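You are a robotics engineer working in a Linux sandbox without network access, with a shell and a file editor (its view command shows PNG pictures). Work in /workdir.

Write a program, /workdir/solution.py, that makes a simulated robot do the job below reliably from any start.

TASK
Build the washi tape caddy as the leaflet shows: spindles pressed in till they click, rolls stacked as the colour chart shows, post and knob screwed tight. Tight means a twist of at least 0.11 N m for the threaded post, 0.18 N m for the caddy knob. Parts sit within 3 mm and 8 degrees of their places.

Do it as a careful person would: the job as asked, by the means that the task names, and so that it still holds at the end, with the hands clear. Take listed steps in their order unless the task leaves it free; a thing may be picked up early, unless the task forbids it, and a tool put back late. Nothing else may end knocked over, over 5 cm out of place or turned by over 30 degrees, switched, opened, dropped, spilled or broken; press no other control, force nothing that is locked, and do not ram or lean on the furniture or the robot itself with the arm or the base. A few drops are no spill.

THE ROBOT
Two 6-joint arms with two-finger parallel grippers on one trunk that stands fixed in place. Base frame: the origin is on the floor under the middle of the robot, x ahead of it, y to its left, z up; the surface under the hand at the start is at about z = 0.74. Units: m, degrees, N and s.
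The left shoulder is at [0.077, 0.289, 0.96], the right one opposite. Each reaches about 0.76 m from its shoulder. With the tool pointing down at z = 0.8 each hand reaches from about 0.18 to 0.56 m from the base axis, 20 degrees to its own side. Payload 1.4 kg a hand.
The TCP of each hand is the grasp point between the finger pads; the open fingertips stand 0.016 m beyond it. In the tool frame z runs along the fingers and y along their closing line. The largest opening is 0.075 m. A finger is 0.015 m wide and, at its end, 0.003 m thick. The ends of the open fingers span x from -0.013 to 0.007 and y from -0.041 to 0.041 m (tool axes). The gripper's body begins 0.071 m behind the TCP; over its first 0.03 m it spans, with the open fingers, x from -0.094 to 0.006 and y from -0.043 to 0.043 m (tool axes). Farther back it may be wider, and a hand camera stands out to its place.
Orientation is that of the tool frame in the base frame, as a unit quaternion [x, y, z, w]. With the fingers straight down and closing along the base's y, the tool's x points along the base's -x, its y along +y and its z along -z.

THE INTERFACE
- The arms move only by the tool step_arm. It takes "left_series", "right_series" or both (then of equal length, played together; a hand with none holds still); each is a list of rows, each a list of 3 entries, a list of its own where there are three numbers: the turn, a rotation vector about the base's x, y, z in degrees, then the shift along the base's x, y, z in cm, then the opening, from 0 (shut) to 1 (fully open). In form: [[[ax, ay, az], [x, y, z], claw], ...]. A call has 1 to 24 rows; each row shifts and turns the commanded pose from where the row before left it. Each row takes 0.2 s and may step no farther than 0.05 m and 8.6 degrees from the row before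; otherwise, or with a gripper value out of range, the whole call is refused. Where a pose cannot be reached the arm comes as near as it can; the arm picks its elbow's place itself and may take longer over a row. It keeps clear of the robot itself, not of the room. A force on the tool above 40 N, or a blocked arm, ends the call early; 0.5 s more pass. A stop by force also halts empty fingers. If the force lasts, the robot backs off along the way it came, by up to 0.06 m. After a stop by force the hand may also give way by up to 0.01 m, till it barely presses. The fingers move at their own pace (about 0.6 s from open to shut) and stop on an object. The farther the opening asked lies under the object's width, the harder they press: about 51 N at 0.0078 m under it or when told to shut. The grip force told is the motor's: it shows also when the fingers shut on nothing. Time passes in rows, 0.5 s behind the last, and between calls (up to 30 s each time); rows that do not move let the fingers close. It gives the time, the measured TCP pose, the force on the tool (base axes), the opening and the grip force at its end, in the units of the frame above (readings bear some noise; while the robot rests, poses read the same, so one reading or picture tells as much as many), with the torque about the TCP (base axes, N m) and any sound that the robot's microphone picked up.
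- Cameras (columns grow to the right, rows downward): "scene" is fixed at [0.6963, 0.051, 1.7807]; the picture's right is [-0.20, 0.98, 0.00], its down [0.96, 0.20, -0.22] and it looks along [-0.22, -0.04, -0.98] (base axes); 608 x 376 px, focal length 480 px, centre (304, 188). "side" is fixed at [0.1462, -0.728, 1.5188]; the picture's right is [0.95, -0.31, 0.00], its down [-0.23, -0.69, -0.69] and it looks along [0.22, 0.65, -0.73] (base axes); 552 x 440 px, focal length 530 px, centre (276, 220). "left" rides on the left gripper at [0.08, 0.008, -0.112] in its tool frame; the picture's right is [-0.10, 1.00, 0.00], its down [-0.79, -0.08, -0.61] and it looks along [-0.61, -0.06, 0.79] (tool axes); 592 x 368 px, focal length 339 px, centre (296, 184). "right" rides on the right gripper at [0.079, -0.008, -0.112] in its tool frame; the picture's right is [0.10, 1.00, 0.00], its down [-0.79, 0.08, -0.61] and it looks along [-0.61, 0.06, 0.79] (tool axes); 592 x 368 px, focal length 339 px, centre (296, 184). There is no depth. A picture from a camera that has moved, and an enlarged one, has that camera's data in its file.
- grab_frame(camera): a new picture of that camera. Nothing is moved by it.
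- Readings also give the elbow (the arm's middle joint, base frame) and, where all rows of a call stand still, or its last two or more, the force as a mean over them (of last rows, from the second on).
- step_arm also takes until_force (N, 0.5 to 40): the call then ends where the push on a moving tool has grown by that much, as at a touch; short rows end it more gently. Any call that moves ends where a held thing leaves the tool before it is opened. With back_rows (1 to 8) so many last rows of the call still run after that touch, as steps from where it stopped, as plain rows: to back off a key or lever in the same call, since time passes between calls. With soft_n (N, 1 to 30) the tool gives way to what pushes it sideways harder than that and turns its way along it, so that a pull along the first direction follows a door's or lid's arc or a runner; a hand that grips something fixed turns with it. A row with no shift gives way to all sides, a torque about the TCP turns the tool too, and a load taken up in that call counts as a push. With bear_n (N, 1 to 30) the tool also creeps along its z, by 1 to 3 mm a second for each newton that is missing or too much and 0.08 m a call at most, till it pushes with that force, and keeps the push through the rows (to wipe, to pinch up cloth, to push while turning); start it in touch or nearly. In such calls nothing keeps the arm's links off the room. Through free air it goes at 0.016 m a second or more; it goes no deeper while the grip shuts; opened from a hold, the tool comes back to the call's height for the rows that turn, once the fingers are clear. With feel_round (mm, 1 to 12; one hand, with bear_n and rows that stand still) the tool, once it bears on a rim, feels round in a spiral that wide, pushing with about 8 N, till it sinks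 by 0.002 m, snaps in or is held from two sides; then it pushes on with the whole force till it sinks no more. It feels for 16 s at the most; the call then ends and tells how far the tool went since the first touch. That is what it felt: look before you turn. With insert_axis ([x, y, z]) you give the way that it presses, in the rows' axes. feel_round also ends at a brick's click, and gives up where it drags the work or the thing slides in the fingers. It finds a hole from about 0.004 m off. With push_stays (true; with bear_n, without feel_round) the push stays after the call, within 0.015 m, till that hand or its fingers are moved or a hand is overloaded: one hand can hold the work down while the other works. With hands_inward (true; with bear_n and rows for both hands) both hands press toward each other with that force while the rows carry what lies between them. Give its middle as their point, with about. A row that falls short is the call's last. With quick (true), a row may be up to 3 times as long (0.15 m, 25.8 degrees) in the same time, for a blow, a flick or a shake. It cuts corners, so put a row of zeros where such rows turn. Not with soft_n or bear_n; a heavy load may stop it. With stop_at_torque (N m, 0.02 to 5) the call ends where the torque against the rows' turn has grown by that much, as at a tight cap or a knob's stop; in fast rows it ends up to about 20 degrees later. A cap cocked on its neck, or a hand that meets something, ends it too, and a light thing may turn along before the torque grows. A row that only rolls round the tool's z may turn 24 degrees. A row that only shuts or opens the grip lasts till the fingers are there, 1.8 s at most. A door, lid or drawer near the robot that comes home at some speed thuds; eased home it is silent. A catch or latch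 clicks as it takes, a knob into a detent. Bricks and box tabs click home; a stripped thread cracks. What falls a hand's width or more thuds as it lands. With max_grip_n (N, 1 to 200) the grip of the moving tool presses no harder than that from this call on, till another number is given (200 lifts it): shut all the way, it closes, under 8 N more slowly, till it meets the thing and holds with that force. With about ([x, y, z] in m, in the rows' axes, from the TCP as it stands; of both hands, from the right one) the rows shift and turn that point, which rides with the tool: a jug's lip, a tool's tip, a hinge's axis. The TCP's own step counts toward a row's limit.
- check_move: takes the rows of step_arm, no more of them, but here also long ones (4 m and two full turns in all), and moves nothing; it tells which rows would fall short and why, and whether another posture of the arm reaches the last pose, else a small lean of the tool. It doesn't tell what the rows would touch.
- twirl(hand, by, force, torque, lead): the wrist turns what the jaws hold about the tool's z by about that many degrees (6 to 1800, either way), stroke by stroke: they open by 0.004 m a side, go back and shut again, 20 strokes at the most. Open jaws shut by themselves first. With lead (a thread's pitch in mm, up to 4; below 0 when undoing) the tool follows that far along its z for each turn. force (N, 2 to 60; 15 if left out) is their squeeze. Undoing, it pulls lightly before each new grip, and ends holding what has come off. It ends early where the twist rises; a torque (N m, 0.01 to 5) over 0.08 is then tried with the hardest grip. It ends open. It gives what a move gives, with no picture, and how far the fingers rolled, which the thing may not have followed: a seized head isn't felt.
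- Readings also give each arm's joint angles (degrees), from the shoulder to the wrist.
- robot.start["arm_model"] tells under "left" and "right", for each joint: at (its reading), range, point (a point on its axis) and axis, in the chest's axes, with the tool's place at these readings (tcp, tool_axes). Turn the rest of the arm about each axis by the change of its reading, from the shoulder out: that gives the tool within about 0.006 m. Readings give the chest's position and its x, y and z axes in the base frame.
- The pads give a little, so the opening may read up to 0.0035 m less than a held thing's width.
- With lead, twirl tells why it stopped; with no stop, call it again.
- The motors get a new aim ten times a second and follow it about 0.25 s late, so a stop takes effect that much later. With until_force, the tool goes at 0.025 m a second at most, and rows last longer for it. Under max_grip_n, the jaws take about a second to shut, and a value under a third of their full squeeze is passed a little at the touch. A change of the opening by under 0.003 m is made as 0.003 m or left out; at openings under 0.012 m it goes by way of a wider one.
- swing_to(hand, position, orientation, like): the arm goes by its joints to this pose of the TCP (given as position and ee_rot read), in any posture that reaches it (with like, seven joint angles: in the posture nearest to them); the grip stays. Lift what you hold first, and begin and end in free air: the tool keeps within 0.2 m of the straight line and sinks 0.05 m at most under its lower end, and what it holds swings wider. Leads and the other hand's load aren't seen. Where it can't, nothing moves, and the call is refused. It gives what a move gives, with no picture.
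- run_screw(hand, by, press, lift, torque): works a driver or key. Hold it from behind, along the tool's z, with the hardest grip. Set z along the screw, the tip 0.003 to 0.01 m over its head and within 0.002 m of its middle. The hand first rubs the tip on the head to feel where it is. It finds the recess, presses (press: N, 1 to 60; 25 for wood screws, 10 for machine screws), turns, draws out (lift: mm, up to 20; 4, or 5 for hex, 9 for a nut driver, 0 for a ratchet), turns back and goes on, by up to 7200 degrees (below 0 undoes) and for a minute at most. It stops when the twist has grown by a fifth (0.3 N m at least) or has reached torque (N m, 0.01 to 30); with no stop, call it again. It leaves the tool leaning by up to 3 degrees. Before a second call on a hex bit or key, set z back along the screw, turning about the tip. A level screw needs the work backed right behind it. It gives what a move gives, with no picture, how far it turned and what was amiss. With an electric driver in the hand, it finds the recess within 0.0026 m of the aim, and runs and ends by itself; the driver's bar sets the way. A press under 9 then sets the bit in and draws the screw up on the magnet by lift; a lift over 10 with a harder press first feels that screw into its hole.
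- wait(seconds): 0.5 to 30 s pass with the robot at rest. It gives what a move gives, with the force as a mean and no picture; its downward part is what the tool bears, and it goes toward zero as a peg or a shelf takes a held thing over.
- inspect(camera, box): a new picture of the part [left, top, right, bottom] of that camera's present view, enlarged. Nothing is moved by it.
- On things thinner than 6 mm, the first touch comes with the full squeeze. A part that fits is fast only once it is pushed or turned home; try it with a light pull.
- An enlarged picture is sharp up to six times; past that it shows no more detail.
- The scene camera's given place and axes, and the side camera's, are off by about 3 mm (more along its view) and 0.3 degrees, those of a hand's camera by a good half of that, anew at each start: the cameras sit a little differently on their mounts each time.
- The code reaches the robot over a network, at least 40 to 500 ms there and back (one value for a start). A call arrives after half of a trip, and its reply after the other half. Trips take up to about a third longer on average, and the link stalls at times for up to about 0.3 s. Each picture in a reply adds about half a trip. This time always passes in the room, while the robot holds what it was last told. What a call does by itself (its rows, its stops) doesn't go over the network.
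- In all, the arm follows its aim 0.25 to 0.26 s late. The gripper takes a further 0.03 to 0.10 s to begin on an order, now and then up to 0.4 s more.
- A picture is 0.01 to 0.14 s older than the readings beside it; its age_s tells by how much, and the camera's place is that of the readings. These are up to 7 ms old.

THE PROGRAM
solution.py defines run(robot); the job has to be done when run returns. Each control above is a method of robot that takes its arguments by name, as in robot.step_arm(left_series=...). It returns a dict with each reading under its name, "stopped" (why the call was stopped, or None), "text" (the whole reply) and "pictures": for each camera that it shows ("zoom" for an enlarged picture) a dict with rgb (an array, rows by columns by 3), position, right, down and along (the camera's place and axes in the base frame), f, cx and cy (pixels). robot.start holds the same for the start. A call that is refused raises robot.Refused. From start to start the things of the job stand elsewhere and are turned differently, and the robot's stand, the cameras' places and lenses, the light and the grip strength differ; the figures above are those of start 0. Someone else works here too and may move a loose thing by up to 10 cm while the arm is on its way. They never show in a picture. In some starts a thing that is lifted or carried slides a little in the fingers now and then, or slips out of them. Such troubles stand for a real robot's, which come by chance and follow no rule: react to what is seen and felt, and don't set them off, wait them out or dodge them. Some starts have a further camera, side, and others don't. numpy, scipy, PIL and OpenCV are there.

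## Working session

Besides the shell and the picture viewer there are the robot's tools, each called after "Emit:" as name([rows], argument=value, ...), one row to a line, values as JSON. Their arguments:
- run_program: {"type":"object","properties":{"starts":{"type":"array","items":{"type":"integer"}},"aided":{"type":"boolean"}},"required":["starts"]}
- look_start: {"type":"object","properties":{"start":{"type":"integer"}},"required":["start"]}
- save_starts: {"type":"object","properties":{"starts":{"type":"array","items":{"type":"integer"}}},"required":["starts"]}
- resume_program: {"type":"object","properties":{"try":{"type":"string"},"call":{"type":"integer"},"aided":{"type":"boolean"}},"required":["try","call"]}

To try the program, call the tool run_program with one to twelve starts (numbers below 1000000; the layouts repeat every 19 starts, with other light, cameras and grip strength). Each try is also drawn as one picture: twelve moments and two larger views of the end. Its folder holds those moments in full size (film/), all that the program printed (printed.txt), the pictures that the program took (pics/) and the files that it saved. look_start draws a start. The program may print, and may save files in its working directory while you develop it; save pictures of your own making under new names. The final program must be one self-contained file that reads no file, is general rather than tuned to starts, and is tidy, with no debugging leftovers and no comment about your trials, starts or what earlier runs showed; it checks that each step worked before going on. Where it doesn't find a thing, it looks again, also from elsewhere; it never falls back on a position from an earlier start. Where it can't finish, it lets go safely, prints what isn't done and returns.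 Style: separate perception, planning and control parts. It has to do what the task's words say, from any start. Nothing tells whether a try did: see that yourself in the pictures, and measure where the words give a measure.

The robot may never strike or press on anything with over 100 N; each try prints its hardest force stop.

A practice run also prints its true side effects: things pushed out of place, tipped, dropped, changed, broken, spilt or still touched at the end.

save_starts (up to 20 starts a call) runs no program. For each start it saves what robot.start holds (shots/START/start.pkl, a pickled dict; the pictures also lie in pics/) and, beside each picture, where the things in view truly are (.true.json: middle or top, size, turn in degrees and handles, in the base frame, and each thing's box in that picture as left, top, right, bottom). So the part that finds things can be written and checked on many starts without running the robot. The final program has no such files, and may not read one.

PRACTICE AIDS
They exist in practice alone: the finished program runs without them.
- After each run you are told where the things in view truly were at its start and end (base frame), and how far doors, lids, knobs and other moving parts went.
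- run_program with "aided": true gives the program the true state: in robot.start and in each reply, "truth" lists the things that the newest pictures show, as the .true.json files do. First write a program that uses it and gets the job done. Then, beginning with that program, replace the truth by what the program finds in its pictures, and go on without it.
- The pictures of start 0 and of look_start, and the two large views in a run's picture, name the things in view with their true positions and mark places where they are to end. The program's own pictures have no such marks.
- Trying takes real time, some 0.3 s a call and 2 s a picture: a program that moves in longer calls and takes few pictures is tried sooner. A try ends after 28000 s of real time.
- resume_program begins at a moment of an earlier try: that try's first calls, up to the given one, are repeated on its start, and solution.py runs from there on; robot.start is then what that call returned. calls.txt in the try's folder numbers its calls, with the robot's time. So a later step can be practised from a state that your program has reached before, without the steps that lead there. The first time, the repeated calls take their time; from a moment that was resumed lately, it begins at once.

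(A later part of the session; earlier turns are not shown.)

```bash
cd /workdir && cat src/60_arm* src/80_job* src/90_run*
```

```text
# ======================================================================================
# CONTROL
# ======================================================================================

class Mishap(Exception):
    """Something went otherwise than planned; the step may be tried anew."""


class Blocked(Mishap):
    """An arm was stopped on its way."""


class Link:
    """The robot, and the last thing that it told."""

    def __init__(self, robot):
        self.robot, self.reply, self.lenses = robot, robot.start, robot.start["pictures"]
        self.clicked = False

    def step_arm(self, **arguments):
        """Plays rows, and tells why they ended early, if they did."""
        try:
            self.reply = self.robot.step_arm(**arguments)
        except self.robot.Refused as refusal:
            return str(refusal)
        self.clicked |= any(sound in str(self.reply.get("heard")) for sound in ("click", "snap"))
        return self.reply["stopped"] or ("out of reach" if "out of reach" in self.reply["text"] else None)

    def picture(self, camera, pose=None, points=None):
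        """A new picture; enlarged round the points, if any are given, for a camera at that pose."""
        if points is not None:
            whole = View(self.lenses[camera], pose)
            pixels = whole.project(points).clip(0, whole.size)
            low, high = pixels.min(0), pixels.max(0)
            size = whole.size * max(((high - low) / whole.size).max(), 1 / 6)
            if size[0] < 0.85 * whole.size[0]:
                return self.enlarged(camera, np.clip((low + high - size) / 2, 0, whole.size - size), size)
        return self.robot.grab_frame(camera=camera)["pictures"][camera]

    def enlarged(self, camera, corner, size):
        box = np.r_[corner, corner + size - 1e-6].tolist()
        return self.robot.inspect(camera=camera, box=box)["pictures"]["zoom"]

    def scene_views(self, region):
        """The scene camera's view of a region of the table, in tiles of about a millimetre a pixel."""
        whole = View(self.lenses["scene"])
        corners = np.array([(x, y, TopView.LEVEL) for x, y in itertools.product(*np.transpose(region))])
        pixels = whole.project(corners).clip(0, whole.size)
        zoom = np.clip(np.ceil(whole.local(corners.mean(0))[2] / whole.focal / (0.9 * MM)), 1, 6)
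        size, low, high = whole.size / zoom, pixels.min(0), pixels.max(0)
        counts = np.clip(np.ceil((high - low) / size - 0.1), 1, zoom).astype(int)
        first = np.clip(np.round((low + high - counts * size) / 2 * zoom) / zoom, 0, whole.size - counts * size)
        return [View(self.enlarged("scene", first + size * index, size)) for index in np.ndindex(*counts)]


class Arm:
    """Moves one arm by true poses.

    drift is the error that its calibration leaves where it now is. The joints are soft: to stand
    at the readings that are wanted they aim beyond them by lag, and farther still to press.
    While it holds a part, grip is that part's pose in the tool's frame.
    """

    PACE, TURN_PACE, MOST_ROWS, LEAST_ELBOW = 0.045, 8.2 * DEG, 24, 27 * DEG

    def __init__(self, link, hand):
        self.link, self.hand = link, hand
        shoulder = link.reply["arm_model"][hand]["point"][0]
        self.linkage = Linkage(np.array(link.reply["chest position"]) + [*shoulder[:2], 0])
        self.calibration = Calibration(self.linkage, inverse(self.read) @ View.told_pose(link.lenses[hand]))
        self.drift, self.anchored = np.eye(4), False
        self.wanted, self.aim, self.lag = self.joints, self.joints, np.zeros(6)
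        self.rows, self.asked = [], self.opening
        self.held, self.grip = None, None

    def told(self, name):
        return self.link.reply[f"{self.hand}_{name}"]

    @property
    def read(self):
        return frame(self.told("position"), Rotation.from_quat(self.told("ee_rot")).as_matrix())

    @property
    def joints(self):
        return self.linkage.joints(self.read)

    @property
    def pose(self):
        return self.drift @ self.calibration.true(self.read)

    @property
    def opening(self):
        return self.told("grip_width")

    @property
    def gripper(self):
        return Gripper(self.pose, self.opening)

    @property
    def links(self):
        return Part(Cluster(self.linkage.balls(self.joints + self.calibration.offsets)), self.calibration.stand)

    def spans(self, shape):
        """Whether the fingers stand as they do round that shape."""
        return -4.5 * MM < self.opening - GRASPS[shape].width < 2 * MM

    def joints_at(self, poses):
        """The joint readings for some poses; short of them where the elbow would be all but straight."""
        joints = self.calibration.joints(inverse(self.drift) @ poses)
        return joints + np.maximum(self.LEAST_ELBOW - joints[..., 2:3], 0) * [0, -0.49, 1, -0.51, 0, 0]

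    def look(self, points=None):
        """A view through the hand's camera, enlarged round the points."""
        picture = self.link.picture(self.hand, self.pose @ self.calibration.camera, points)
        return View(picture, self.pose @ self.calibration.camera)

    def path(self, *goals):
        """Joint readings that go straight from pose to pose."""
        poses = [self.drift @ self.calibration.true(self.linkage.tool(self.wanted))]
        for goal in goals:
            step, last = difference(goal, poses[-1]), poses[-1]
            poses += [stepped(last, share * step) for share in np.linspace(0.2, 1, 5)]
        return self.joints_at(np.array(poses))

    def queue(self, step=np.zeros(6)):
        """Adds a row to those that will be played next; with no step it is a pause."""
        claw = float(np.clip(self.asked / Gripper.FULL_OPENING, 0, 1))
        self.rows.append([(step[:3] / DEG).tolist(), (step[3:] * 100).tolist(), claw])

    def lead(self, joints, pace=PACE, push=0.0, ease=0.25, turn_pace=TURN_PACE):
        """Queues rows along a path of joint readings, slower at its ends, that press down with push (N)."""
        aims = joints + self.lag + self.linkage.wind_up(joints, push)
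        aims[:, 3:] = aims[:, 3:].clip(Linkage.LOWEST[3:] + 0.3 * DEG, Linkage.HIGHEST[3:] - 0.3 * DEG)
        aims = np.r_[[self.aim], aims]
        poses = self.linkage.tool(aims)
        turns = Rotation.from_matrix(poses[1:, :3, :3] @ np.swapaxes(poses[:-1, :3, :3], 1, 2)).magnitude()
        shifts = np.linalg.norm(np.diff(poses[:, :3, 3], axis=0), axis=1)
        effort = np.r_[0, np.cumsum(np.maximum(shifts / pace, turns / turn_pace) + 1e-9)]
        share = np.linspace(0, 1, 2 + int((1 + ease) * effort[-1]))
        share -= ease * np.sin(2 * np.pi * share) / (2 * np.pi)
        poses = self.linkage.tool(np.transpose([np.interp(share * effort[-1], effort, joint) for joint in aims.T]))
        for last, pose in zip(poses, poses[1:]):
            self.queue(difference(pose, last))
        self.wanted, self.aim = joints[-1], aims[-1]

    def play(self, **options):
        """Plays the queued rows, and tells why they ended early, if they did."""
        rows, self.rows, stopped = self.rows, [], None
        while rows and not stopped:
            stopped = self.link.step_arm(**{f"{self.hand}_series": rows[:self.MOST_ROWS]}, **options)
            rows = rows[self.MOST_ROWS:]
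        if stopped:
            self.wanted = self.aim = self.joints
        if self.held:
            self.held.pose = self.pose @ self.grip
        return stopped

    def finish(self, **options):
        """Plays the queued rows to their end."""
        self.queue()
        stopped = self.play(**options)
        if self.held and (not self.spans(self.held.shape) or "left the tool" in str(stopped)):
            raise Mishap(f"the {self.held.name} has slipped out")
        if stopped:
            raise Blocked(f"the {self.hand} arm was stopped: {stopped}")

    def follow(self, joints, pace=PACE):
        """Goes along a path of joint readings that ends in free air; where it is blocked it goes a little way back."""
        self.lead(joints, pace)
        try:
            self.finish()
        except Blocked:
            reached = np.linalg.norm(joints - self.joints, axis=1).argmin()
            self.lead(joints[max(reached - len(joints) // 5, 0):reached + 1][::-1], pace)
            self.play()
            raise
        self.wanted, self.lag = self.joints, self.aim - self.joints

    def move(self, *goals, pace=PACE):
        """Goes straight from pose to pose, and ends in free air."""
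        self.follow(self.path(*goals), pace)

    def bear(self, *goals, pace=0.008, push=0.0):
        """Goes straight from pose to pose, and may end in touch."""
        self.lead(self.path(*goals), pace, push)
        self.finish()

    def settle(self, goal, tolerance):
        """Makes up what the soft joints leave a move short of its goal."""
        for _ in range(3):
            miss = difference(goal, self.pose)
            if length(miss[3:]) < tolerance and length(miss[:3]) * 0.05 < tolerance:
                break
            if miss[5] < -8 * MM:
                raise Mishap(f"the {self.hand} hand has met something")
            self.move(stepped(self.pose, 0.8 * miss))

    def open(self, width):
        self.asked, self.held = width, None
        self.queue()
        self.play()

    def shut(self, squeeze):
        self.asked = 0.0
        self.queue()
        self.finish(max_grip_n=squeeze)


class Job:
    """Goes through the steps of the leaflet, and puts right what goes wrong."""

    ATTEMPTS = 7

    def __init__(self, robot):
        self.bench = Workbench(robot)
        self.hands, self.steps = Handling(self.bench), None
        self.troubles = (Mishap, robot.Refused, ValueError, LookupError)

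    def prepare(self):
        """Finds the parts, reads the chart and calibrates the arms."""
        bench, scene = self.bench, self.bench.scene
        chart = None
        for _ in range(3):
            if chart is None or not scene.all(BASE):
                views = bench.survey(Search.USUAL)
                chart = read_chart(scene, views, bench.own_parts()) if scene.all(CHART) else None
        if not scene.all(BASE):
            raise Mishap("the base is not found")
        base = scene.the(BASE)
        base.pose = frame(base.pose[:3, 3], turn(Z * wrap(bearing(base.pose[:3, 0]), 120 * DEG)))
        bench.assembly = [base]
        bench.planner.take_stock()
        note("parts", len(scene.parts), chart)
        for arm in bench.arms.values():
            for view, gripper in bench.calibrate(arm):
                if Search.lacks(scene, Search.USUAL):
                    Search.within_sight(scene, view, gripper).run(Search.USUAL)
                if chart is None and scene.all(CHART):
                    chart = read_chart(scene, [view], [gripper])
            note("calibration", len(arm.calibration.sightings), arm.calibration.offsets / DEG, len(scene.parts))
        bench.search_closely(Search.USUAL)
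        bench.planner.take_stock()
        if chart is None:
            raise Mishap("the colour chart can't be read")
        self.steps = leaflet_steps(chart)
        ckpt(self, 0)

    def work(self):
        """Does the steps in their order; after a mishap it puts things right and tries the step again."""
        while self.steps:
            step = self.steps[0]
            for attempt in range(self.ATTEMPTS):
                try:
                    note("STEP", step.name, self.bench.link.reply["time"])
                    if attempt:
                        self.recover(step)
                    self.perform(step)
                    break
                except self.troubles as trouble:
                    note("MISHAP", trouble)
                    print(f"{step.name}: {trouble}")
                    step.failures += [self.hands.last_hold] * (self.hands.last_hold is not None)
            else:
                raise Mishap(f"the {step.name} has failed {self.ATTEMPTS} times")
            self.bench.assembly.append(step.part)
            self.steps.pop(0)
            ckpt(self, len(self.bench.assembly) - 1)

    def withdraw(self):
        """Leaves the hands empty and clear of the table, whatever state the work is in."""
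        for _ in range(3):
            with contextlib.suppress(*self.troubles):
                if self.steps:
                    self.empty_hands(self.steps[0])
                return self.bench.park()

    def perform(self, step):
        """Does a step, or what is left of it, and checks that the part is home."""
        bench, hands = self.bench, self.hands
        if step.part is None:
            arm = hands.fetch(step)
            release = hands.present(arm, step)
            hands.engage(arm, step, release)
        else:
            seat = bench.base.pose @ step.seat
            if step.part.pose[2, 3] - seat[2, 3] < step.tolerance and (step.fastened or not GRASPS[step.shape].push):
                return
            arm = hands.grasp(step.part, bench.planner.regrip(step.part, step), step.lift + 10 * MM)
            if arm is None:
                raise Mishap(f"the {step.name} has moved")
            release = inverse(bench.base.pose) @ step.part.pose
            release[:3, 3] = step.seat[:3, 3]
        make_fast = {POST: hands.screw_home, KNOB: hands.screw_home, SPINDLE: hands.press_home}
        make_fast.get(step.shape, hands.slide_home)(arm, step, release)
        step.part.pose = hands.over(step, release, 0)
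        if not bench.see_seated(step.part, step, bench.both_views(arm, step.part)) < step.tolerance:
            raise Mishap(f"the {step.name} is not seen to be home")

    def empty_hands(self, step):
        """Lets go of what is on its seat, lays down what else is held, and lifts the hands clear."""
        bench = self.bench
        for arm in bench.arms.values():
            arm.rows = []
            if arm.held is None or arm.held is step.part or not arm.spans(arm.held.shape):
                if arm.asked == 0:
                    arm.lead(arm.wanted[None])
                    arm.queue()
                    arm.open(min(max(arm.opening, GRASPS[step.shape].width) + 8 * MM, Gripper.FULL_OPENING))
            rise = bench.base.pose[2, 3] + 0.12 - arm.pose[2, 3]
            if arm.held:
                rise = min(rise + 0.03, 25 * MM)
            if rise > 5 * MM:
                arm.move(bench.planner.way_out(arm.hand, arm.pose, rise), pace=0.012)
            if arm.held:
                self.hands.set_down(arm, bench.planner.stops(arm.held))

    def recover(self, step):
        """Frees the hands, and finds out anew where the base and the loose parts are."""
        bench, scene = self.bench, self.bench.scene
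        self.empty_hands(step)
        scene.parts = [part for part in scene.parts if part in bench.assembly or part is not self.hands.handled]
        bench.find_assembly()
        if step.part and self.on_seat(step):
            return
        loose = [part for part in scene.parts if part not in bench.assembly and part.shape not in (MAT, CHART)]
        scene.parts = [part for part in scene.parts if part not in loose]
        views = bench.survey(Search.USUAL)
        Search.restore(scene, loose)
        wanted = [kind for kind in Search.USUAL + Search.FALLEN if kind[0] is step.shape]
        if self.lacks(step):
            Search(scene, views, bench.own_parts(), phantoms=bench.phantoms).run(wanted)
        if self.lacks(step) and not self.on_seat(step):
            bench.search_closely(wanted)

    def lacks(self, step):
        """Whether fewer parts of the step's kind are known than the steps that are left need."""
        needed = [other for other in self.steps if (other.shape, other.colour) == (step.shape, step.colour)]
        return len(self.bench.loose(step)) < len(needed)

    def on_seat(self, step):
        """Looks from both sides whether the step's part stands on its seat, and notes it if so."""
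        bench = self.bench
        part = Part(step.shape, bench.base.pose @ step.seat, step.colour)
        for arm in bench.arms.values():
            bench.post_lookout(arm)
        views = [bench.watch(arm, [part.at(raised(part.pose, step.entries[0]))]) for arm in bench.arms.values()]
        views = [view for view in views if view]
        if views and np.isfinite(bench.see_seated(part, step, views)):
            bench.scene.parts.append(part)
            step.part = self.hands.handled = part
        else:
            step.part, step.fastened = None, False
        return step.part is not None


def run(robot):
    job = Job(robot)
    try:
        job.prepare()
        job.work()
    except job.troubles as trouble:
        print(f"Stopped: {trouble}.")
    job.withdraw()
    if job.steps is None:
        print("Not done: the whole caddy.")
    elif job.steps:
        print("Not done: " + ", ".join(step.name for step in job.steps) + ".")
    else:
        print("The caddy is built.")
```

```bash
cd /workdir && sed -n 1,260p src/70_work*
```

```text
class Workbench:
    """Both arms and what they know of the table: moves them about and looks at the work."""

    CALIBRATION_VIEWS = 7
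    SEEN, CLEAR = 0.4, 0.62
    SEARCH_TARGETS = [(0.62, 0.05), (0.62, 0.36), (0.3, 0.42), (0.27, 0.1)]

    def __init__(self, robot):
        self.link, self.scene, self.assembly, self.phantoms = Link(robot), Scene(), [], []
        self.arms = {hand: Arm(self.link, hand) for hand in HANDS}
        self.planner = Planner(self.scene, {hand: arm.calibration for hand, arm in self.arms.items()})

    def other(self, arm):
        return self.arms[HANDS[arm.hand == HANDS[0]]]

    @property
    def base(self):
        return self.assembly[0]

    def loose(self, step):
        """The parts on the table that would do for a step."""
        return [part for part in self.scene.all(step.shape) if part not in self.assembly and part.colour == step.colour]

    def blockers(self, *but):
        """All that may stand between a camera and the parts that it looks at."""
        return [part for part in self.scene.parts if part not in but and part.shape not in (MAT, CHART)] + self.own_parts()

    def own_parts(self):
        return [blocker for arm in self.arms.values() for blocker in (arm.gripper, arm.links)]

    # ---- Getting about

    def travel(self, arm, joints, opening=None):
        """Takes an arm to joint readings, clear of the things on the table."""
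        balls = Gripper.balls(round(max(arm.opening, opening or 0), 3))
        if arm.held:
            skin = apply(arm.grip, arm.held.shape.skin(12 * MM))
            balls = np.r_[balls, np.c_[skin, np.zeros(len(skin))]]
        idle = self.other(arm)
        obstacles = self.planner.obstacles(arm.held) + [idle.links, Part(Cluster(Gripper.BULK), idle.pose)]
        route = self.planner.route(arm.hand, arm.joints, joints, balls, obstacles)
        arm.drift, arm.anchored, arm.lag = np.eye(4), False, arm.lag / 2
        arm.asked = arm.asked if opening is None else opening
        arm.follow(route)

    def rest(self, arm, joints):
        if length(joints - arm.joints) > 5 * DEG:
            self.travel(arm, joints)

    def post_lookout(self, arm):
        self.rest(arm, self.planner.lookouts[arm.hand])

    def travel_to(self, arm, pose, opening=None):
        """Takes a hand to a pose, once the other one is out of its way."""
        self.post_lookout(self.other(arm))
        arm.drift = np.eye(4)
        self.travel(arm, arm.joints_at(pose), opening)

    def park(self):
        for arm in sorted(self.arms.values(), key=lambda arm: abs(arm.pose[1, 3])):
            self.rest(arm, self.planner.parking(arm.hand))

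    # ---- Looking over the table

    def survey(self, wanted):
        """Searches the scene camera's view for the parts that are not known."""
        self.park()
        views = self.link.scene_views(Search.WORKSPACE)
        Search(self.scene, views, self.own_parts(), phantoms=self.phantoms).run(wanted)
        return views

    def overview(self, arm, joints):
        """A hand's view of the table from a stance, or None. The known parts in it calibrate the arm."""
        calibration = arm.calibration
        try:
            self.travel(arm, joints)
        except Mishap:
            return None
        picture = self.link.picture(arm.hand)
        read = View.told_pose(picture) @ inverse(calibration.told_camera)
        calibration.see_fingers(picture, arm.opening)
        view = View(picture, arm.pose @ calibration.camera)
        for wide in (False, True)[calibration.doubt(read) > DEG:]:
            camera, fit = locate_camera(self.scene.parts, view, [arm.gripper, ROBOT_BENCH], wide)
            if fit.support > 0.5:
                break
        if fit.support > self.SEEN:
            calibration.learn(read, camera, fit)
            view.pose = camera
        elif calibration.doubt(read) > DEG:
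            return None
        return view, Gripper(view.pose @ inverse(calibration.camera), arm.opening)

    def calibrate(self, arm):
        """Learns how the arm truly stands; gives the overviews that it took for that."""
        arm.calibration.see_fingers(self.link.lenses[arm.hand], self.link.robot.start[f"{arm.hand}_grip_width"])
        stances, overviews = list(self.planner.calibration_stances(arm.hand, self.CALIBRATION_VIEWS)), []
        joints = stances[0]
        while stances:
            stances.sort(key=lambda stance: abs(stance - joints).max())
            joints = stances.pop(0)
            overviews.append(self.overview(arm, joints))
        self.travel(arm, self.planner.parking(arm.hand))
        return [overview for overview in overviews if overview]

    def search_closely(self, wanted):
        """Goes over the table with the hands' cameras till the wanted parts are found."""
        for arm in self.arms.values():
            self.park()
            for x, y in self.SEARCH_TARGETS:
                if Search.lacks(self.scene, wanted):
                    target = np.array([x, y * np.sign(arm.linkage.origin[1]), TopView.LEVEL])
                    overview = self.overview(arm, self.planner.search_stance(arm.hand, target))
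                    if overview:
                        Search.within_sight(self.scene, *overview).run(wanted)

    # ---- Looking at the assembly

    def follow_assembly(self, view, shift, spin):
        """Finds the base, which is loose, within a shift and a spin of where it was."""
        centre = self.base.pose[:3, 3]
        fit = seek_edges(self.assembly, [view], centre, spread([0.02, 0.02, 3], [3, 3, 0.05]), 2 * MM,
                         self.blockers(*self.assembly), shifts_within(shift, 3 * MM, X, Y), turns_within(spin, 4 * DEG, Z, centre))
        note("  follow", fit)
        if fit.support > self.SEEN:
            moved = fit.motion @ self.base.pose
            motion = frame(np.r_[moved[:2, 3], centre[2]], turn(Z * bearing(moved[:3, 0]))) @ inverse(self.base.pose)
            for part in self.assembly:
                part.pose = motion @ part.pose
        return fit.support > self.SEEN

    def find_assembly(self):
        """Looks for the base in the scene camera, with the arms out of the way."""
        self.park()
        for shift in (0.03, 0.12):
            view = View(self.link.picture("scene", None, bounds(self.assembly, shift)))
            if self.follow_assembly(view, shift, 56 * DEG):
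                return self.planner.choose_lookouts()
        raise Mishap("the base is not found")

    def anchor(self, arm, view):
        """Corrects an arm's drift, and its view, by the sight of the assembly."""
        centre, doubt = self.base.pose[:3, 3], spread([0.4, 0.4, 1.5], 3)
        blockers = self.blockers(*self.assembly)
        fit = fit_edges(self.assembly, [view], centre, doubt, 7 * MM, blockers)
        if fit.support < self.CLEAR:
            wide = seek_edges(self.assembly, [view], centre, doubt, 2 * MM, blockers,
                              shifts_within(12 * MM, 3 * MM, X, Y, Z), turns_within(4 * DEG, 4 * DEG, Z, centre))
            fit = max(fit, wide, key=lambda fit: fit.merit)
        note("  anchor", arm.hand, fit)
        arm.anchored = fit.support > self.SEEN
        if arm.anchored:
            arm.drift, view.pose = inverse(fit.motion) @ arm.drift, inverse(fit.motion) @ view.pose
            if arm.held:
                arm.held.pose = arm.pose @ arm.grip
        return arm.anchored

    def watch(self, watcher, parts=(), spin=12 * DEG):
        """The idle hand's view of some parts at the assembly, or None if it doesn't show the base.

        Once the hand is anchored, its views tell how the base moves.
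        """
        view = watcher.look(np.r_[bounds([*parts, *self.assembly], 15 * MM)])
        seen = self.follow_assembly(view, 12 * MM, spin) if watcher.anchored else self.anchor(watcher, view)
        return view if seen else None

    def both_views(self, arm, part):
        """The views of a part at the assembly through the other hand's camera and through the hand's own."""
        side = self.watch(self.other(arm), [part])
        own = arm.look(np.r_[bounds([part], 10 * MM), bounds([self.base], 2 * MM)])
        if not self.anchor(arm, own) and side is None:
            raise Mishap("the base is not where it was")
        return [own] if side is None else [own, side]

    def see_held(self, arm):
        """Finds how the held part stands to the assembly.

        It may have slid or turned between the pads; that is believed where it fits the pictures much better.
        """
        part, views = arm.held, self.both_views(arm, arm.held)
        axes, pads, blockers = arm.pose[:3, :3], apply(arm.pose, Z * 9 * MM), self.blockers(part)
        near = fit_edges([part], views, pads, spread((1, 1.5, 1), (2, 1, 2), axes), 3 * MM, blockers)
        wide = seek_edges([part], views, pads, spread((0.5, 1.5, 0.5), (1.5, 0.7, 1.5), axes), MM, blockers,
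                          shifts_within(16 * MM, 1.5 * MM, axes[:, 0], axes[:, 2]), turns_within(21 * DEG, 3 * DEG, axes[:, 1], pads))
        marks = bounds([part], 0.0)
        apart = np.linalg.norm(apply(wide.motion, marks) - apply(near.motion, marks), axis=1).max()
        wide.seen = min(wide.seen, near.seen)
        fit = wide if wide.merit > near.merit * np.interp(apart, (3 * MM, 9 * MM), (1, 1.35)) else near
        note("  held", fit, "near" if fit is near else "wide", near.merit, wide.merit, apart / MM)
        if fit.support < self.SEEN:
            raise Mishap(f"the {part.name} is not seen in the hand")
        part.pose = fit.motion @ part.pose
        arm.grip = inverse(arm.pose) @ part.pose

    def see_seated(self, part, step, views):
        """How far above its seat a part stands; infinite if it is not seen there."""
        seat, middle = self.base.pose @ step.seat, step.entries[0] / 2
        yaw = bearing(seat[:3, 0]) if part.shape is PLATE else bearing(part.pose[:3, 0])
        guess = part.at(frame(seat[:3, 3] + Z * middle, turn(Z * yaw)))
        play = {ROLL: 1.5, PLATE: 0.6}.get(part.shape, 0.25)
        shifts = shifts_within(middle + 2 * MM, 0.75 * MM, Z)[:, None] @ shifts_within(play * MM, 1.4 * MM, X, Y)
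        fit = seek_edges([guess], views, guess.middle, spread(play, (play, play, 1.5)), 0.8 * MM, self.blockers(part),
                         shifts.reshape(-1, 4, 4))
        note("  seated", fit, (apply(fit.motion, guess.pose[:3, 3]) - seat[:3, 3]) / MM)
        if fit.support < self.SEEN:
            return np.inf
        part.pose = fit.motion @ guess.pose
        return part.pose[2, 3] - seat[2, 3]


class Handling:
    """What the hands do with a part: take it up, bring it to its seat and make it fast."""

    ARM_DOUBT = spread(0.4, 2.5)
    PECKS, PECK_DEPTH, PECK_RISE, DRAG = 10, 5.5 * MM, 3.5 * MM, 10 * MM
    TORQUES = {POST: 0.2, KNOB: 0.26}
    STROKES, SWEEP, PROVING_SWEEP, STROKE_PUSH = 80, 104 * DEG, 50 * DEG, 11

    def __init__(self, bench):
        self.bench, self.planner = bench, bench.planner
        self.handled, self.last_hold = None, None

    # ---- Picking up and setting down

    def grasp(self, part, transfer, lift=Planner.PICK_LIFT):
        """Closes a hand on a part; None if the part is not quite where the transfer expects it."""
        bench, grasps = self.bench, GRASPS[part.shape]
        arm, hold = bench.arms[transfer.hand], inverse(part.pose) @ transfer.pick
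        self.handled, self.last_hold = part, (arm.hand, hold)
        if transfer.cost > Planner.WORST_COST:
            raise Mishap(f"no hand can get at the {part.name}")
        bench.travel_to(arm, raised(transfer.pick, lift), grasps.width + 2 * Planner.PICK_MARGIN)
        view, blockers = arm.look(bounds([part], 0.035)), bench.blockers(part)
        doubt = self.ARM_DOUBT + rest_doubt(part, 1.5)
        fit = fit_edges([part], [view], part.middle, doubt, 7 * MM, blockers)
        if fit.support < bench.CLEAR or abs(part.axis[2]) < 0.5:
            spin = 24 * DEG * (abs(part.axis[2]) < 0.5 or part.shape is PLATE)
            wide = seek_edges([part], [view], part.middle, doubt, 1.5 * MM, blockers,
                              shifts_within(24 * MM, 2 * MM, X, Y), turns_within(spin, 4 * DEG, Z, part.middle))
            fit = max(fit, wide, key=lambda fit: fit.merit)
        note("pick", part.name, arm.hand, transfer.cost, fit)
        if fit.support < bench.SEEN:
            bench.phantoms.append(part.at(part.pose))
            raise Mishap(f"the {part.name} is not where it was")
        if length(fit.pivot - part.middle) > 8 * MM or length(turn_vector(fit.motion[:3, :3])) > 8 * DEG:
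            part.pose = fit.motion @ part.pose
            return None
        arm.drift = inverse(fit.motion) @ arm.drift
        arm.move(raised(transfer.pick, 0.7 * lift), raised(transfer.pick, 0.5 * MM), pace=0.015)
        arm.settle(transfer.pick, 1.2 * MM)
        arm.shut(grasps.squeeze)
        note("shut", arm.opening, arm.told("grasp_force"), dif(arm.pose, transfer.pick))
        if not arm.spans(part.shape):
            raise Mishap(f"the fingers did not close on the {part.name}")
        miss = inverse(transfer.pick) @ arm.pose
        arm.held, arm.grip = part, frame(-miss[:3, 3] * [1, 0, 1]) @ inverse(hold)
        return arm

    def fetch(self, step):
        """Takes up the handiest part for a step, in a grasp that suits its seat; by way of the mat if need be."""
```

```bash
cd /workdir && sed -n 261,460p src/70_work*; cat x_3.py x_dev.py; cat tmp/nt.sh
```

```text
        choices = self.bench.loose(step)
        if not choices:
            raise Mishap(f"the {step.name} is not found")
        for _ in range(6):
            part, transfer = self.planner.choose(choices, step)
            arm, choices = self.grasp(part, transfer), [part]
            if arm:
                arm.move(raised(arm.pose, Planner.PICK_LIFT), pace=0.02)
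                if transfer.stop is None:
                    return arm
                self.set_down(arm, [transfer.stop])
        raise Mishap(f"the {step.name} could not be taken up")

    def set_down(self, arm, stops):
        """Lays the held part on the mat, in the first of some poses that the hand can bring it to."""
        part = arm.held
        landing = self.planner.landing(arm.hand, part, arm.grip, list(stops))
        if landing is None:
            raise Mishap(f"the {part.name} can't be laid down")
        down, stop = landing
        self.bench.travel_to(arm, raised(down, 30 * MM))
        arm.move(raised(down, 12 * MM), pace=0.015)
        arm.bear(raised(down, -3 * MM))
        self.let_go(arm, raised(down, Planner.PICK_LIFT), Planner.PICK_MARGIN)
        part.pose = stop

    def let_go(self, arm, retreat, margin):
        arm.open(GRASPS[arm.held.shape].width + 2 * margin)
        arm.move(retreat, pace=0.02)

    # ---- Bringing a part to its seat

    def present(self, arm, step):
        """Carries the held part to above its seat; gives the pose on the base at which it is to be let go."""
        bench, part = self.bench, arm.held
        if bench.watch(bench.other(arm)) is None:
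            raise Mishap("the base is not where it was")
        limit = Planner.WORST_COST
        for _ in range(3):
            grip = arm.grip
            release, cost = self.planner.release(arm.hand, part, step, grip)
            if cost > limit:
                break
            release, limit = inverse(bench.base.pose) @ release, min(limit, max(cost, Planner.FAIR_COST) + 2)
            bench.travel_to(arm, self.over(step, release, step.lift) @ inverse(grip))
            bench.see_held(arm)
            slid = difference(arm.grip, grip)
            if length(slid[:3]) < 5 * DEG and length(slid[3:]) < 7 * MM:
                return release
        raise Mishap(f"the {part.name} sits badly in the hand")

    def over(self, step, release, height):
        """The pose of a part at a height over its seat."""
        return self.bench.base.pose @ raised(release, step.seat[2, 3] + height - release[2, 3])

    def engage(self, arm, step, release):
        """Sets the held part onto its peg or into its hole.

        It is lowered a little way; where it is stopped short it is lifted, set right by what
        the cameras show, and tried again. After some misses the tries go round the likeliest place.
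        """
        bench, part = self.bench, arm.held
        entries, bias, pecks, home = list(step.entries), np.zeros(3), 0, bench.base.pose[:3, 3]
        for _ in range(self.PECKS + 6):
            aside = 1.1 * step.play * heading(pecks * 137 * DEG) * (pecks > 2 and pecks % 3 > 0)
            above, below = (shifted(self.over(step, release, entries[0] + rise), aside - bias) @ inverse(arm.grip)
                            for rise in (self.PECK_RISE, -self.PECK_DEPTH))
            miss = difference(self.over(step, release, entries[0] + self.PECK_RISE), part.pose)
            corner = raised(arm.pose, miss[5]) if miss[5] > 0 else raised(above, -miss[5])
            if length(miss[3:]) > 9 * step.play or length(miss[3:5]) > 3.5 * step.play:
                note("align", miss / UN)
                arm.move(corner, above, pace=0.012)
                bench.see_held(arm)
                continue
            arm.lead(arm.path(corner, above), 0.01)
            arm.queue()
            arm.bear(below, pace=0.003)
            bench.see_held(arm)
            error = difference(part.pose, self.over(step, release, entries[0]))
            note("peck", pecks, "before", miss / UN, "after", error / UN, "aside", aside[:2] / MM, arm.told("wrist_force"))
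            if error[5] + length(error[3:5]) / 2 > -step.bite:
                bias += 0.5 * np.r_[error[3:5] - aside[:2], 0]
                pecks += 1
            else:
                entries.pop(0)
                if not entries:
                    step.part = part
                    return
            if pecks == self.PECKS or length(bench.base.pose[:3, 3] - home) > self.DRAG:
                break
        raise Mishap(f"the {part.name} does not go on")

    # ---- Making it fast

    def slide_home(self, arm, step, release):
        """Lowers a roll or the plate as far as the fingers have room, and lets it go."""
        part = arm.held
        down, up = (self.over(step, release, height) @ inverse(arm.grip)
                    for height in (release[2, 3] - step.seat[2, 3] - 0.5 * MM, step.clear + 12 * MM))
        arm.bear(down, pace=0.01)
        note("slid", dif(arm.pose, down), arm.told("wrist_force"))
        if arm.pose[2, 3] > down[2, 3] + 8 * MM:
            arm.bear(arm.pose)
        self.let_go(arm, up, Planner.PLACE_MARGIN)
        step.fastened = True

    def press_home(self, arm, step, release):
        """Presses a spindle down, harder and harder, till it clicks. One that isn't in its socket is kept in hand."""
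        bench, part = self.bench, arm.held
        level = (bench.base.pose @ step.seat)[2, 3]
        home = raised(arm.pose, level - part.pose[2, 3])
        bench.link.clicked = False
        for push in (10, 15, 20, 25, 30):
            if not bench.link.clicked and length(arm.told("wrist_force")) < 31:
                arm.bear(home, push=push, pace=0.012)
                note("press", push, dif(arm.pose, home), arm.told("wrist_force"), arm.told("torque"))
        arm.bear(home, pace=0.02)
        note("eased", dif(arm.pose, home), arm.told("wrist_force"))
        if bench.link.clicked:
            step.tolerance = Step.TOLERANCE[ROLL]
        else:
            bench.see_held(arm)
            if part.pose[2, 3] - level > step.entries[0] - 2 * MM:
                step.part = None
                raise Mishap(f"the {part.name} has missed its socket")
        self.let_go(arm, self.planner.way_out(arm.hand, home, 35 * MM), Planner.PICK_MARGIN)
        step.fastened = True

    def screw_home(self, arm, step, release):
        """Turns the post or the knob stroke by stroke, till the torque stops one stroke and at once the next.

        The base is loose. The hand presses it down so that it doesn't turn along, and each
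        stroke draws it back towards where it stood.
        """
        bench, part = self.bench, arm.held
        home, stopped = bench.base.pose[:3, 3], False
        height = part.pose[2, 3] - (bench.base.pose @ step.seat)[2, 3]
        for _ in range(self.STROKES):
            proving = stopped
            poses = self.turn_back(arm, step, height, self.PROVING_SWEEP if proving else self.SWEEP)
            pull = (home - bench.base.pose[:3, 3]).clip(-3 * MM, 3 * MM) * (not proving)
            turned, stopped = self.turn_on(arm, step, shifted(poses, np.linspace(0, 1, len(poses))[:, None] * pull), proving)
            if stopped and proving and turned < 15 * DEG:
                break
            view = bench.watch(bench.other(arm), [part], 56 * DEG)
            if view is None:
                raise Mishap("the base is not where it was")
            seen = bench.see_seated(part, step, [view])
            height = seen if np.isfinite(seen) else height
        else:
            raise Mishap(f"the {part.name} does not get tight")
        arm.move(self.planner.way_out(arm.hand, arm.pose, 40 * MM), pace=0.02)
        step.fastened = True

    def turn_back(self, arm, step, height, sweep):
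        """Takes open fingers back round the part, and gives the poses of the next stroke.

        A hand that still holds the part starts from where it is, so that the thread catches first.
        """
        hold = inverse(arm.grip) if arm.held else self.last_hold[1]
        yaw = bearing(arm.pose[:3, 1]) - bearing(hold[:3, 1])
        step.part.pose = frame(apply(self.bench.base.pose, step.seat[:3, 3]) + Z * height, turn(Z * yaw))
        angles = self.planner.stroke(arm.hand, step.part, hold, 2 * np.pi if arm.held else sweep)
        if len(angles) < 6:
            raise Mishap(f"there is no room to turn the {step.name}")
        if arm.held:
            angles = np.linspace(0, np.clip(angles[-1], -sweep, 0), 20)
        else:
            arm.lead(arm.path(*step.part.pose @ spins(np.linspace(0, angles[0], 12)) @ hold), ease=0.1)
            arm.finish()
        return step.part.pose @ spins(angles) @ hold

    def turn_on(self, arm, step, poses, slowly):
        """Grips, turns through one stroke and lets go; gives the angle, and whether the torque ended it."""
        grasps, joints, push = GRASPS[step.shape], arm.joints_at(poses), self.STROKE_PUSH
        arm.lead(joints[:1])
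        arm.asked = 0.0
        arm.queue()
        arm.lead(joints[:1], 0.015, push)
        arm.finish(max_grip_n=grasps.squeeze)
        if not arm.spans(step.shape):
            raise Mishap(f"the fingers did not close on the {step.name}")
        start = arm.pose
        arm.lead(joints, push=push, ease=0.1, turn_pace=2.5 * DEG if slowly else Arm.TURN_PACE)
        stopped = arm.play(stop_at_torque=self.TORQUES[step.shape])
        turned = wrap(bearing(start[:3, 1]) - bearing(arm.pose[:3, 1]))
        note("turned", turned / DEG, "of", len(poses) * 4, slowly, dif(arm.pose, poses[int(np.argmin([length(difference(pose, arm.pose)[:3]) for pose in poses]))]), arm.opening, arm.told("wrist_force"), arm.told("torque"))
        if stopped and "torque" not in stopped:
            raise Blocked(f"the {arm.hand} arm was stopped: {stopped}")
        arm.lead(arm.wanted[None], 0.02)
        arm.queue()
        arm.open(grasps.width + 2 * Planner.PICK_MARGIN)
        if arm.pose[2, 3] > poses[0, 2, 3] + 7 * MM:
            raise Mishap(f"the hand has slipped up the {step.name}")
        return turned, bool(stopped)


class Finished(BaseException): pass
_recover = Job.recover
def recover(J, step):
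    if LOG.getvalue().count('MISHAP') > 11: raise Finished
    import sys; _recover(J, step)
Job.recover = recover
_note = note
def note(*words):
    if words[0] == 'MISHAP' and not isinstance(words[1], Mishap): words += ('EXCEPTION', traceback.format_exc()[-700:])
    _note(*words)
def experiment(robot):
    try: _run(robot)
    except Finished: print('aborted')
    finally: print('t', robot.log[-1][2].get('time'), 'exceptions', LOG.getvalue().count('EXCEPTION'))
# ---------------- dev harness
import pickle, io, traceback, time, os, sys
np.set_printoptions(precision=2, suppress=True, linewidth=200)
SHAPES = {s.name: s for s in (MAT, CHART, BASE, RACK, PLATE, ROLL, POST, SPINDLE, KNOB, BENCH, LEAFLET)}
class Rec:
    def __init__(s, robot, first=0):
        s.robot, s.start, s.Refused, s.log, s.n = robot, robot.start, robot.Refused, [('start', {}, s.pack(robot.start))], first
    def pack(s, r):
        r = dict(r); r['pictures'] = {k: dict(p, rgb=cv2.imencode('.png', np.ascontiguousarray(p['rgb']), [cv2.IMWRITE_PNG_COMPRESSION, 1])[1]) for k, p in (r.get('pictures') or {}).items()}; return r
    def __getattr__(s, name):
        def f(**a):
            s.n += 1; r = getattr(s.robot, name)(**a); s.log.append((name, a, s.pack(r)))
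            extra = [l for l in r['text'].split('\n') if not l.startswith(('time', 'left_', 'right_', 'chest', 'left joints', 'right joints'))]
            if name not in ('grab_frame', 'inspect') and (extra or r['stopped']): LOG.write(f'   [{s.n}] {r["stopped"]} {extra}\n')
            return r
        return f
LOG = io.StringIO(); REC = None
def fmt(w):
    if isinstance(w, Fit): return f'sup={w.support:.2f}/{w.seen} d={dif(w.motion @ frame(apply(inverse(w.motion), w.pivot)), frame(apply(inverse(w.motion), w.pivot)))} sd={np.sqrt(np.diag(w.covariance)) / UN}'
    if isinstance(w, float): return f'{w:.4g}'
    return str(w)
UN = np.r_[[DEG] * 3, [MM] * 3]
def dif(a, b): return difference(a, b) / UN
def note(*words): LOG.write(f'[{REC.n if REC else 0}] ' + ' '.join(map(fmt, words)) + '\n')
class Pk(pickle.Pickler):
    def persistent_id(s, o):
        if isinstance(o, Rec): return 'robot'
        if isinstance(o, Shape) and SHAPES.get(o.name) is o: return o.name
    def reducer_override(s, o):
        if isinstance(o, type) and globals().get(o.__name__) is o and o.__module__ == Pk.__module__: return eval, (f'__import__("builtins").DEVG["{o.__name__}"]',)
        return NotImplemented
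class Un(pickle.Unpickler):
    def persistent_load(s, i): return REC if i == 'robot' else SHAPES[i]
import builtins; builtins.DEVG = globals()
def ckpt(obj, name):
    if getattr(REC.robot, 'replay', False) is not True:
        Pk(open(f'ck_{name}.pkl', 'wb')).dump((REC.n, obj))
    note('CKPT', name, 'cpu', time.process_time())
def load(path):
    REC.n, obj = Un(open(path, 'rb')).load(); return obj
_run = run
def run(robot):
    global REC
    REC = Rec(robot)
    try: experiment(REC)
    except Exception: print(traceback.format_exc()[-900:])
    finally:
        if getattr(robot, 'replay', False) is not True:
            pickle.dump(REC.log, open('record.pkl', 'wb')); open('notes.txt', 'w').write(LOG.getvalue())
        print('calls', REC.n, 'cpu', round(time.process_time()))
#!/bin/bash
# nt.sh run from to [pattern to exclude]
sed 's/ sd=\[[^]]*\]//' /workdir/runs/$1/notes.txt | awk -v a=$2 -v b=$3 '{ if (match($0,/\[[0-9]+\]/)) { n=substr($0,RSTART+1,RLENGTH-2)+0; if (n>=a && n<=b) print } }' | grep -v "${4:-anchor}" | cut -c1-${5:-200}
```

```bash
cd /workdir && ls runs | tail -14; ls runs/016_start37 | head -40; cat runs/016_start37/printed.txt | head -30; grep -n "STEP\|MISHAP" runs/016_start32/notes.txt | head -60; cat tmp/pics.py; cat tmp/seeklib.py; cat tmp/dumpseek.py; cat replay.py
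```

```text
014_start7
015_start3
016_start20
016_start22
016_start25
016_start27
016_start28
016_start29
016_start30
016_start32
016_start33
016_start34
016_start36
016_start37
calls.txt
ck_0.pkl
ck_1.pkl
ck_10.pkl
ck_11.pkl
ck_12.pkl
ck_13.pkl
ck_14.pkl
ck_15.pkl
ck_16.pkl
ck_2.pkl
ck_3.pkl
ck_4.pkl
ck_5.pkl
ck_6.pkl
ck_7.pkl
ck_8.pkl
ck_9.pkl
film
film.png
notes.txt
pics
printed.txt
record.pkl
solution.py
left spindle: the left spindle is not seen to be home
left spindle: the left spindle is not seen to be home
left spindle: the left spindle is not seen to be home
red roll: the red roll does not go on
plate: the plate does not go on
plate: the plate does not go on
plate: the plate does not go on
plate: the plate does not go on
plate: the plate can't be laid down
plate: the plate can't be laid down
plate: the plate can't be laid down
Stopped: the plate has failed 7 times.
Not done: plate, knob.
t 1415.3 exceptions 0
calls 861 cpu 288
27:[45] STEP post 128.5
174:[149] STEP back spindle 362.6
222:[181] MISHAP the back spindle is not seen to be home
223:[181] STEP back spindle 410.4
274:[229] MISHAP the back spindle is not seen to be home
275:[229] STEP back spindle 515.6
315:[258] MISHAP the back spindle is not seen to be home
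316:[258] STEP back spindle 570.2
356:[287] MISHAP the back spindle is not seen to be home
357:[287] STEP back spindle 626
372:[299] STEP left spindle 657.6
412:[325] STEP right spindle 697
421:[333] MISHAP the left arm was stopped: stopped in row 1 (left hand): the force on the tool passed its limit at 40 N (the readings are from after the stop); the commanded pose is now the measured one
422:[333] STEP right spindle 729.2
457:[379] MISHAP the fingers did not close on the spindle
458:[379] STEP right spindle 874.5
487:[423] MISHAP the right spindle is not found
488:[423] STEP right spindle 1004
578:[503] STEP black roll 1205
606:[522] STEP brown roll 1239
633:[540] STEP grey roll 1268
660:[558] STEP white roll 1298
689:[578] STEP red roll 1334
693:[581] MISHAP the red roll is not where it was
694:[581] STEP red roll 1346
728:[615] STEP orange roll 1404
757:[635] STEP yellow roll 1440
784:[653] STEP pink roll 1472
814:[674] STEP purple roll 1510
840:[691] STEP blue roll 1537
867:[709] STEP teal roll 1568
894:[727] STEP green roll 1598
923:[747] STEP plate 1634
962:[773] STEP knob 1676
import sys,os; sys.path.insert(0,'/workdir')
from replay import *
ims=[]; cols=2
if os.path.exists('/workdir/tmp/o.png'): os.remove('/workdir/tmp/o.png')
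for a in sys.argv[1:]:
    if not a.isdigit(): log=pickle.load(open('/workdir/runs/'+a.split('/')[-1]+'/record.pkl','rb')); tag=a.split('start')[-1]; continue
    k=int(a)
    while not log[k][2]['pictures']: k-=1
    r=unpack(log[k][2]); im=list(r['pictures'].values())[0]['rgb'].copy(); cv2.putText(im,f'{tag}: {k} {log[k][1]["camera"]}',(4,18),0,.6,(255,0,0),2); ims.append(cv2.resize(im,(592,368)))
while len(ims)%2: ims.append(ims[0]*0)
cv2.imwrite('/workdir/tmp/o.png',np.vstack([np.hstack(ims[k:k+2]) for k in range(0,len(ims),2)])[...,::-1])
import sys; sys.path.insert(0,'/workdir')
from devlib import *
SH2={s.name:s for s in (MAT,CHART,BASE,RACK,PLATE,ROLL,POST,SPINDLE,KNOB,BENCH,LEAFLET)}
UN=np.r_[[DEG]*3,[MM]*3]
def unp(b):
    if b[0]=='G': return Gripper(b[1],b[2])
    if b[0]=='C': return Part(Cluster(b[1]),b[2])
    return Part(SH2[b[1]],b[2],b[3])
def unv(v): return View(dict(rgb=cv2.imdecode(v[0],1),f=v[1],cx=v[2][0],cy=v[2][1]),v[3])
def cases(name):
    for c in pickle.load(open(f'/workdir/tmp/seek_{name}.pkl','rb')):
        yield dict(c,parts=[unp(p) for p in c['parts']],views=[unv(v) for v in c['views']],blockers=[unp(b) for b in c['blockers']],name=name)
def crop(view,parts,blockers,label='',r=.06,n=380,extra=()):
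    c=parts[0].middle; s=n/2/(r*view.focal/view.local(c)[2]); u=view.project(c)
    M=np.array([[s,0,n/2-s*u[0]+(s-1)/2],[0,s,n/2-s*u[1]+(s-1)/2]]); im=cv2.warpAffine(view.rgb,M,(n,n),flags=cv2.INTER_CUBIC)
    w=View(dict(rgb=im,f=view.focal*s,cx=n/2-s*(u[0]-view.centre[0]),cy=n/2-s*(u[1]-view.centre[1])),view.pose); im=im.copy()
    for ps,col in ((parts,(0,255,255)),(extra,(255,0,255))):
        if len(ps):
            rows=visible_edges(ps,w.eye,blockers); rows=rows[w.shows(rows[:,:3])&view.shows(rows[:,:3])]
            for p in w.project(rows[:,:3]): cv2.circle(im,(int(p[0]),int(p[1])),1,col,-1)
    cv2.putText(im,label,(4,16),0,.5,(255,0,0),2); return im
def sheet(ims,cols=4):
    while len(ims)%cols: ims.append(ims[0]*0)
    cv2.imwrite('/workdir/tmp/o.png',np.vstack([np.hstack(ims[k:k+cols]) for k in range(0,len(ims),cols)])[...,::-1])
"""replays a run and saves every see_held / see_seated / anchor / follow situation"""
import sys; sys.path.insert(0,'/workdir')
from replay import *
import copy
def program_of(folder):
    G={'__name__':'solution'}; exec(compile(open(folder+'/solution.py').read(),'solution','exec'),G); return G
def pack(G,b):
    if isinstance(b,G['Gripper']): return ('G',b.pose.copy(),b.opening)
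    if isinstance(b.shape,G['Cluster']): return ('C',np.c_[b.shape.centres[:,0],b.shape.radii],b.pose.copy())
    return ('P',b.shape.name,b.pose.copy(),b.colour)
def packv(v): return (cv2.imencode('.png',np.ascontiguousarray(v.rgb))[1],v.focal,v.centre,v.pose.copy())
if __name__=='__main__':
  for folder in sys.argv[1:]:
    G=program_of(folder); out=[]; inner=G['seek_edges']
    def se(parts,views,pivot,doubt,grain,blockers,shifts,turns=(np.eye(4),),*a,**k):
        f=inner(parts,views,pivot,doubt,grain,blockers,shifts,turns,*a,**k); fr=sys._getframe(1); who=fr.f_code.co_name
        if who in ('see_held','see_seated'):
            arm=fr.f_locals.get('arm')
            out.append(dict(n=G['REC'].n,who=who,parts=[pack(G,p) for p in parts],views=[packv(v) for v in views],pivot=pivot,doubt=doubt,grain=grain,blockers=[pack(G,b) for b in blockers],shifts=shifts,turns=turns,fit=(f.motion,f.support,f.seen),tool=arm.pose if arm else None))
        return f
    G['seek_edges']=se; G['which']=lambda r:-1
    play(G,folder); pickle.dump(out,open('tmp/seek_'+folder.split('/')[-1]+'.pkl','wb')); print(folder,len(out))
"""usage: from replay import *; G=program('x_1.py'); play(G,'runs/009_start0')"""
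import os; os.environ['OMP_NUM_THREADS']='1'; os.environ['OPENBLAS_NUM_THREADS']='1'
import glob,pickle,cv2,numpy as np,sys
from mont import mont
def unpack(r): return dict(r,pictures={k:dict(p,rgb=cv2.imdecode(p['rgb'],1)) for k,p in r['pictures'].items()})
class End(BaseException): pass
class Replay:
    replay=True; Refused=type('Refused',(Exception,),{})
    def __init__(s,folder,skip=0,stop=10**9): s.log=pickle.load(open(folder+'/record.pkl','rb')); s.k=skip; s.stop=stop; s.start=unpack(s.log[0][2])
    def __getattr__(s,name):
        def f(**a):
            s.k+=1
            if s.k>=min(len(s.log),s.stop): raise End('end of record')
            if s.log[s.k][0]!=name and {name,s.log[s.k][0]}!={'inspect','grab_frame'}: raise End(f'diverged at {s.k}: {name} vs {s.log[s.k][0]}')
            r=unpack(s.log[s.k][2])
            if r['pictures']: p=list(r['pictures'].values())[0]; r['pictures']={'zoom':p,a['camera']:p}
            return r
        return f
def program(*extra):
    G={'__name__':'solution'}
    for f in sorted(glob.glob('/workdir/src/[0-9]*.py'))+['/workdir/x_dev.py',*extra]: exec(compile(open(f).read(),f,'exec'),G)
    return G
def watch(G):
    """records every edge fit as (call, view copy, parts after, blockers, fit)"""
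    fits=[]; inner=G['fit_edges']
    def fe(parts,views,pivot,doubt,reach,blockers=(),start=None):
        f=inner(parts,views,pivot,doubt,reach,blockers,start); import copy
        fits.append((G['REC'].n,[copy.copy(v) for v in views],[p.at(f.motion@p.pose) for p in parts],[copy.copy(b) for b in blockers],f)); return f
    G['fit_edges']=fe; return fits
def overlay(G,item,k=0):
    n,views,parts,blockers,f=item; v=views[k]; im=v.rgb.copy(); rows=G['visible_edges'](parts,v.eye,blockers); rows=rows[v.shows(rows[:,:3])]
    for u in v.project(rows[:,:3]): cv2.circle(im,(int(u[0]),int(u[1])),1,(0,255,255),-1)
    cv2.putText(im,f'{n} {parts[0].name} {f.support:.2f}',(4,16),0,.55,(255,0,0),2); return im
def play(G,folder,**k):
    try: G['run'](Replay(folder,**k))
    except End as e: print(e)
```

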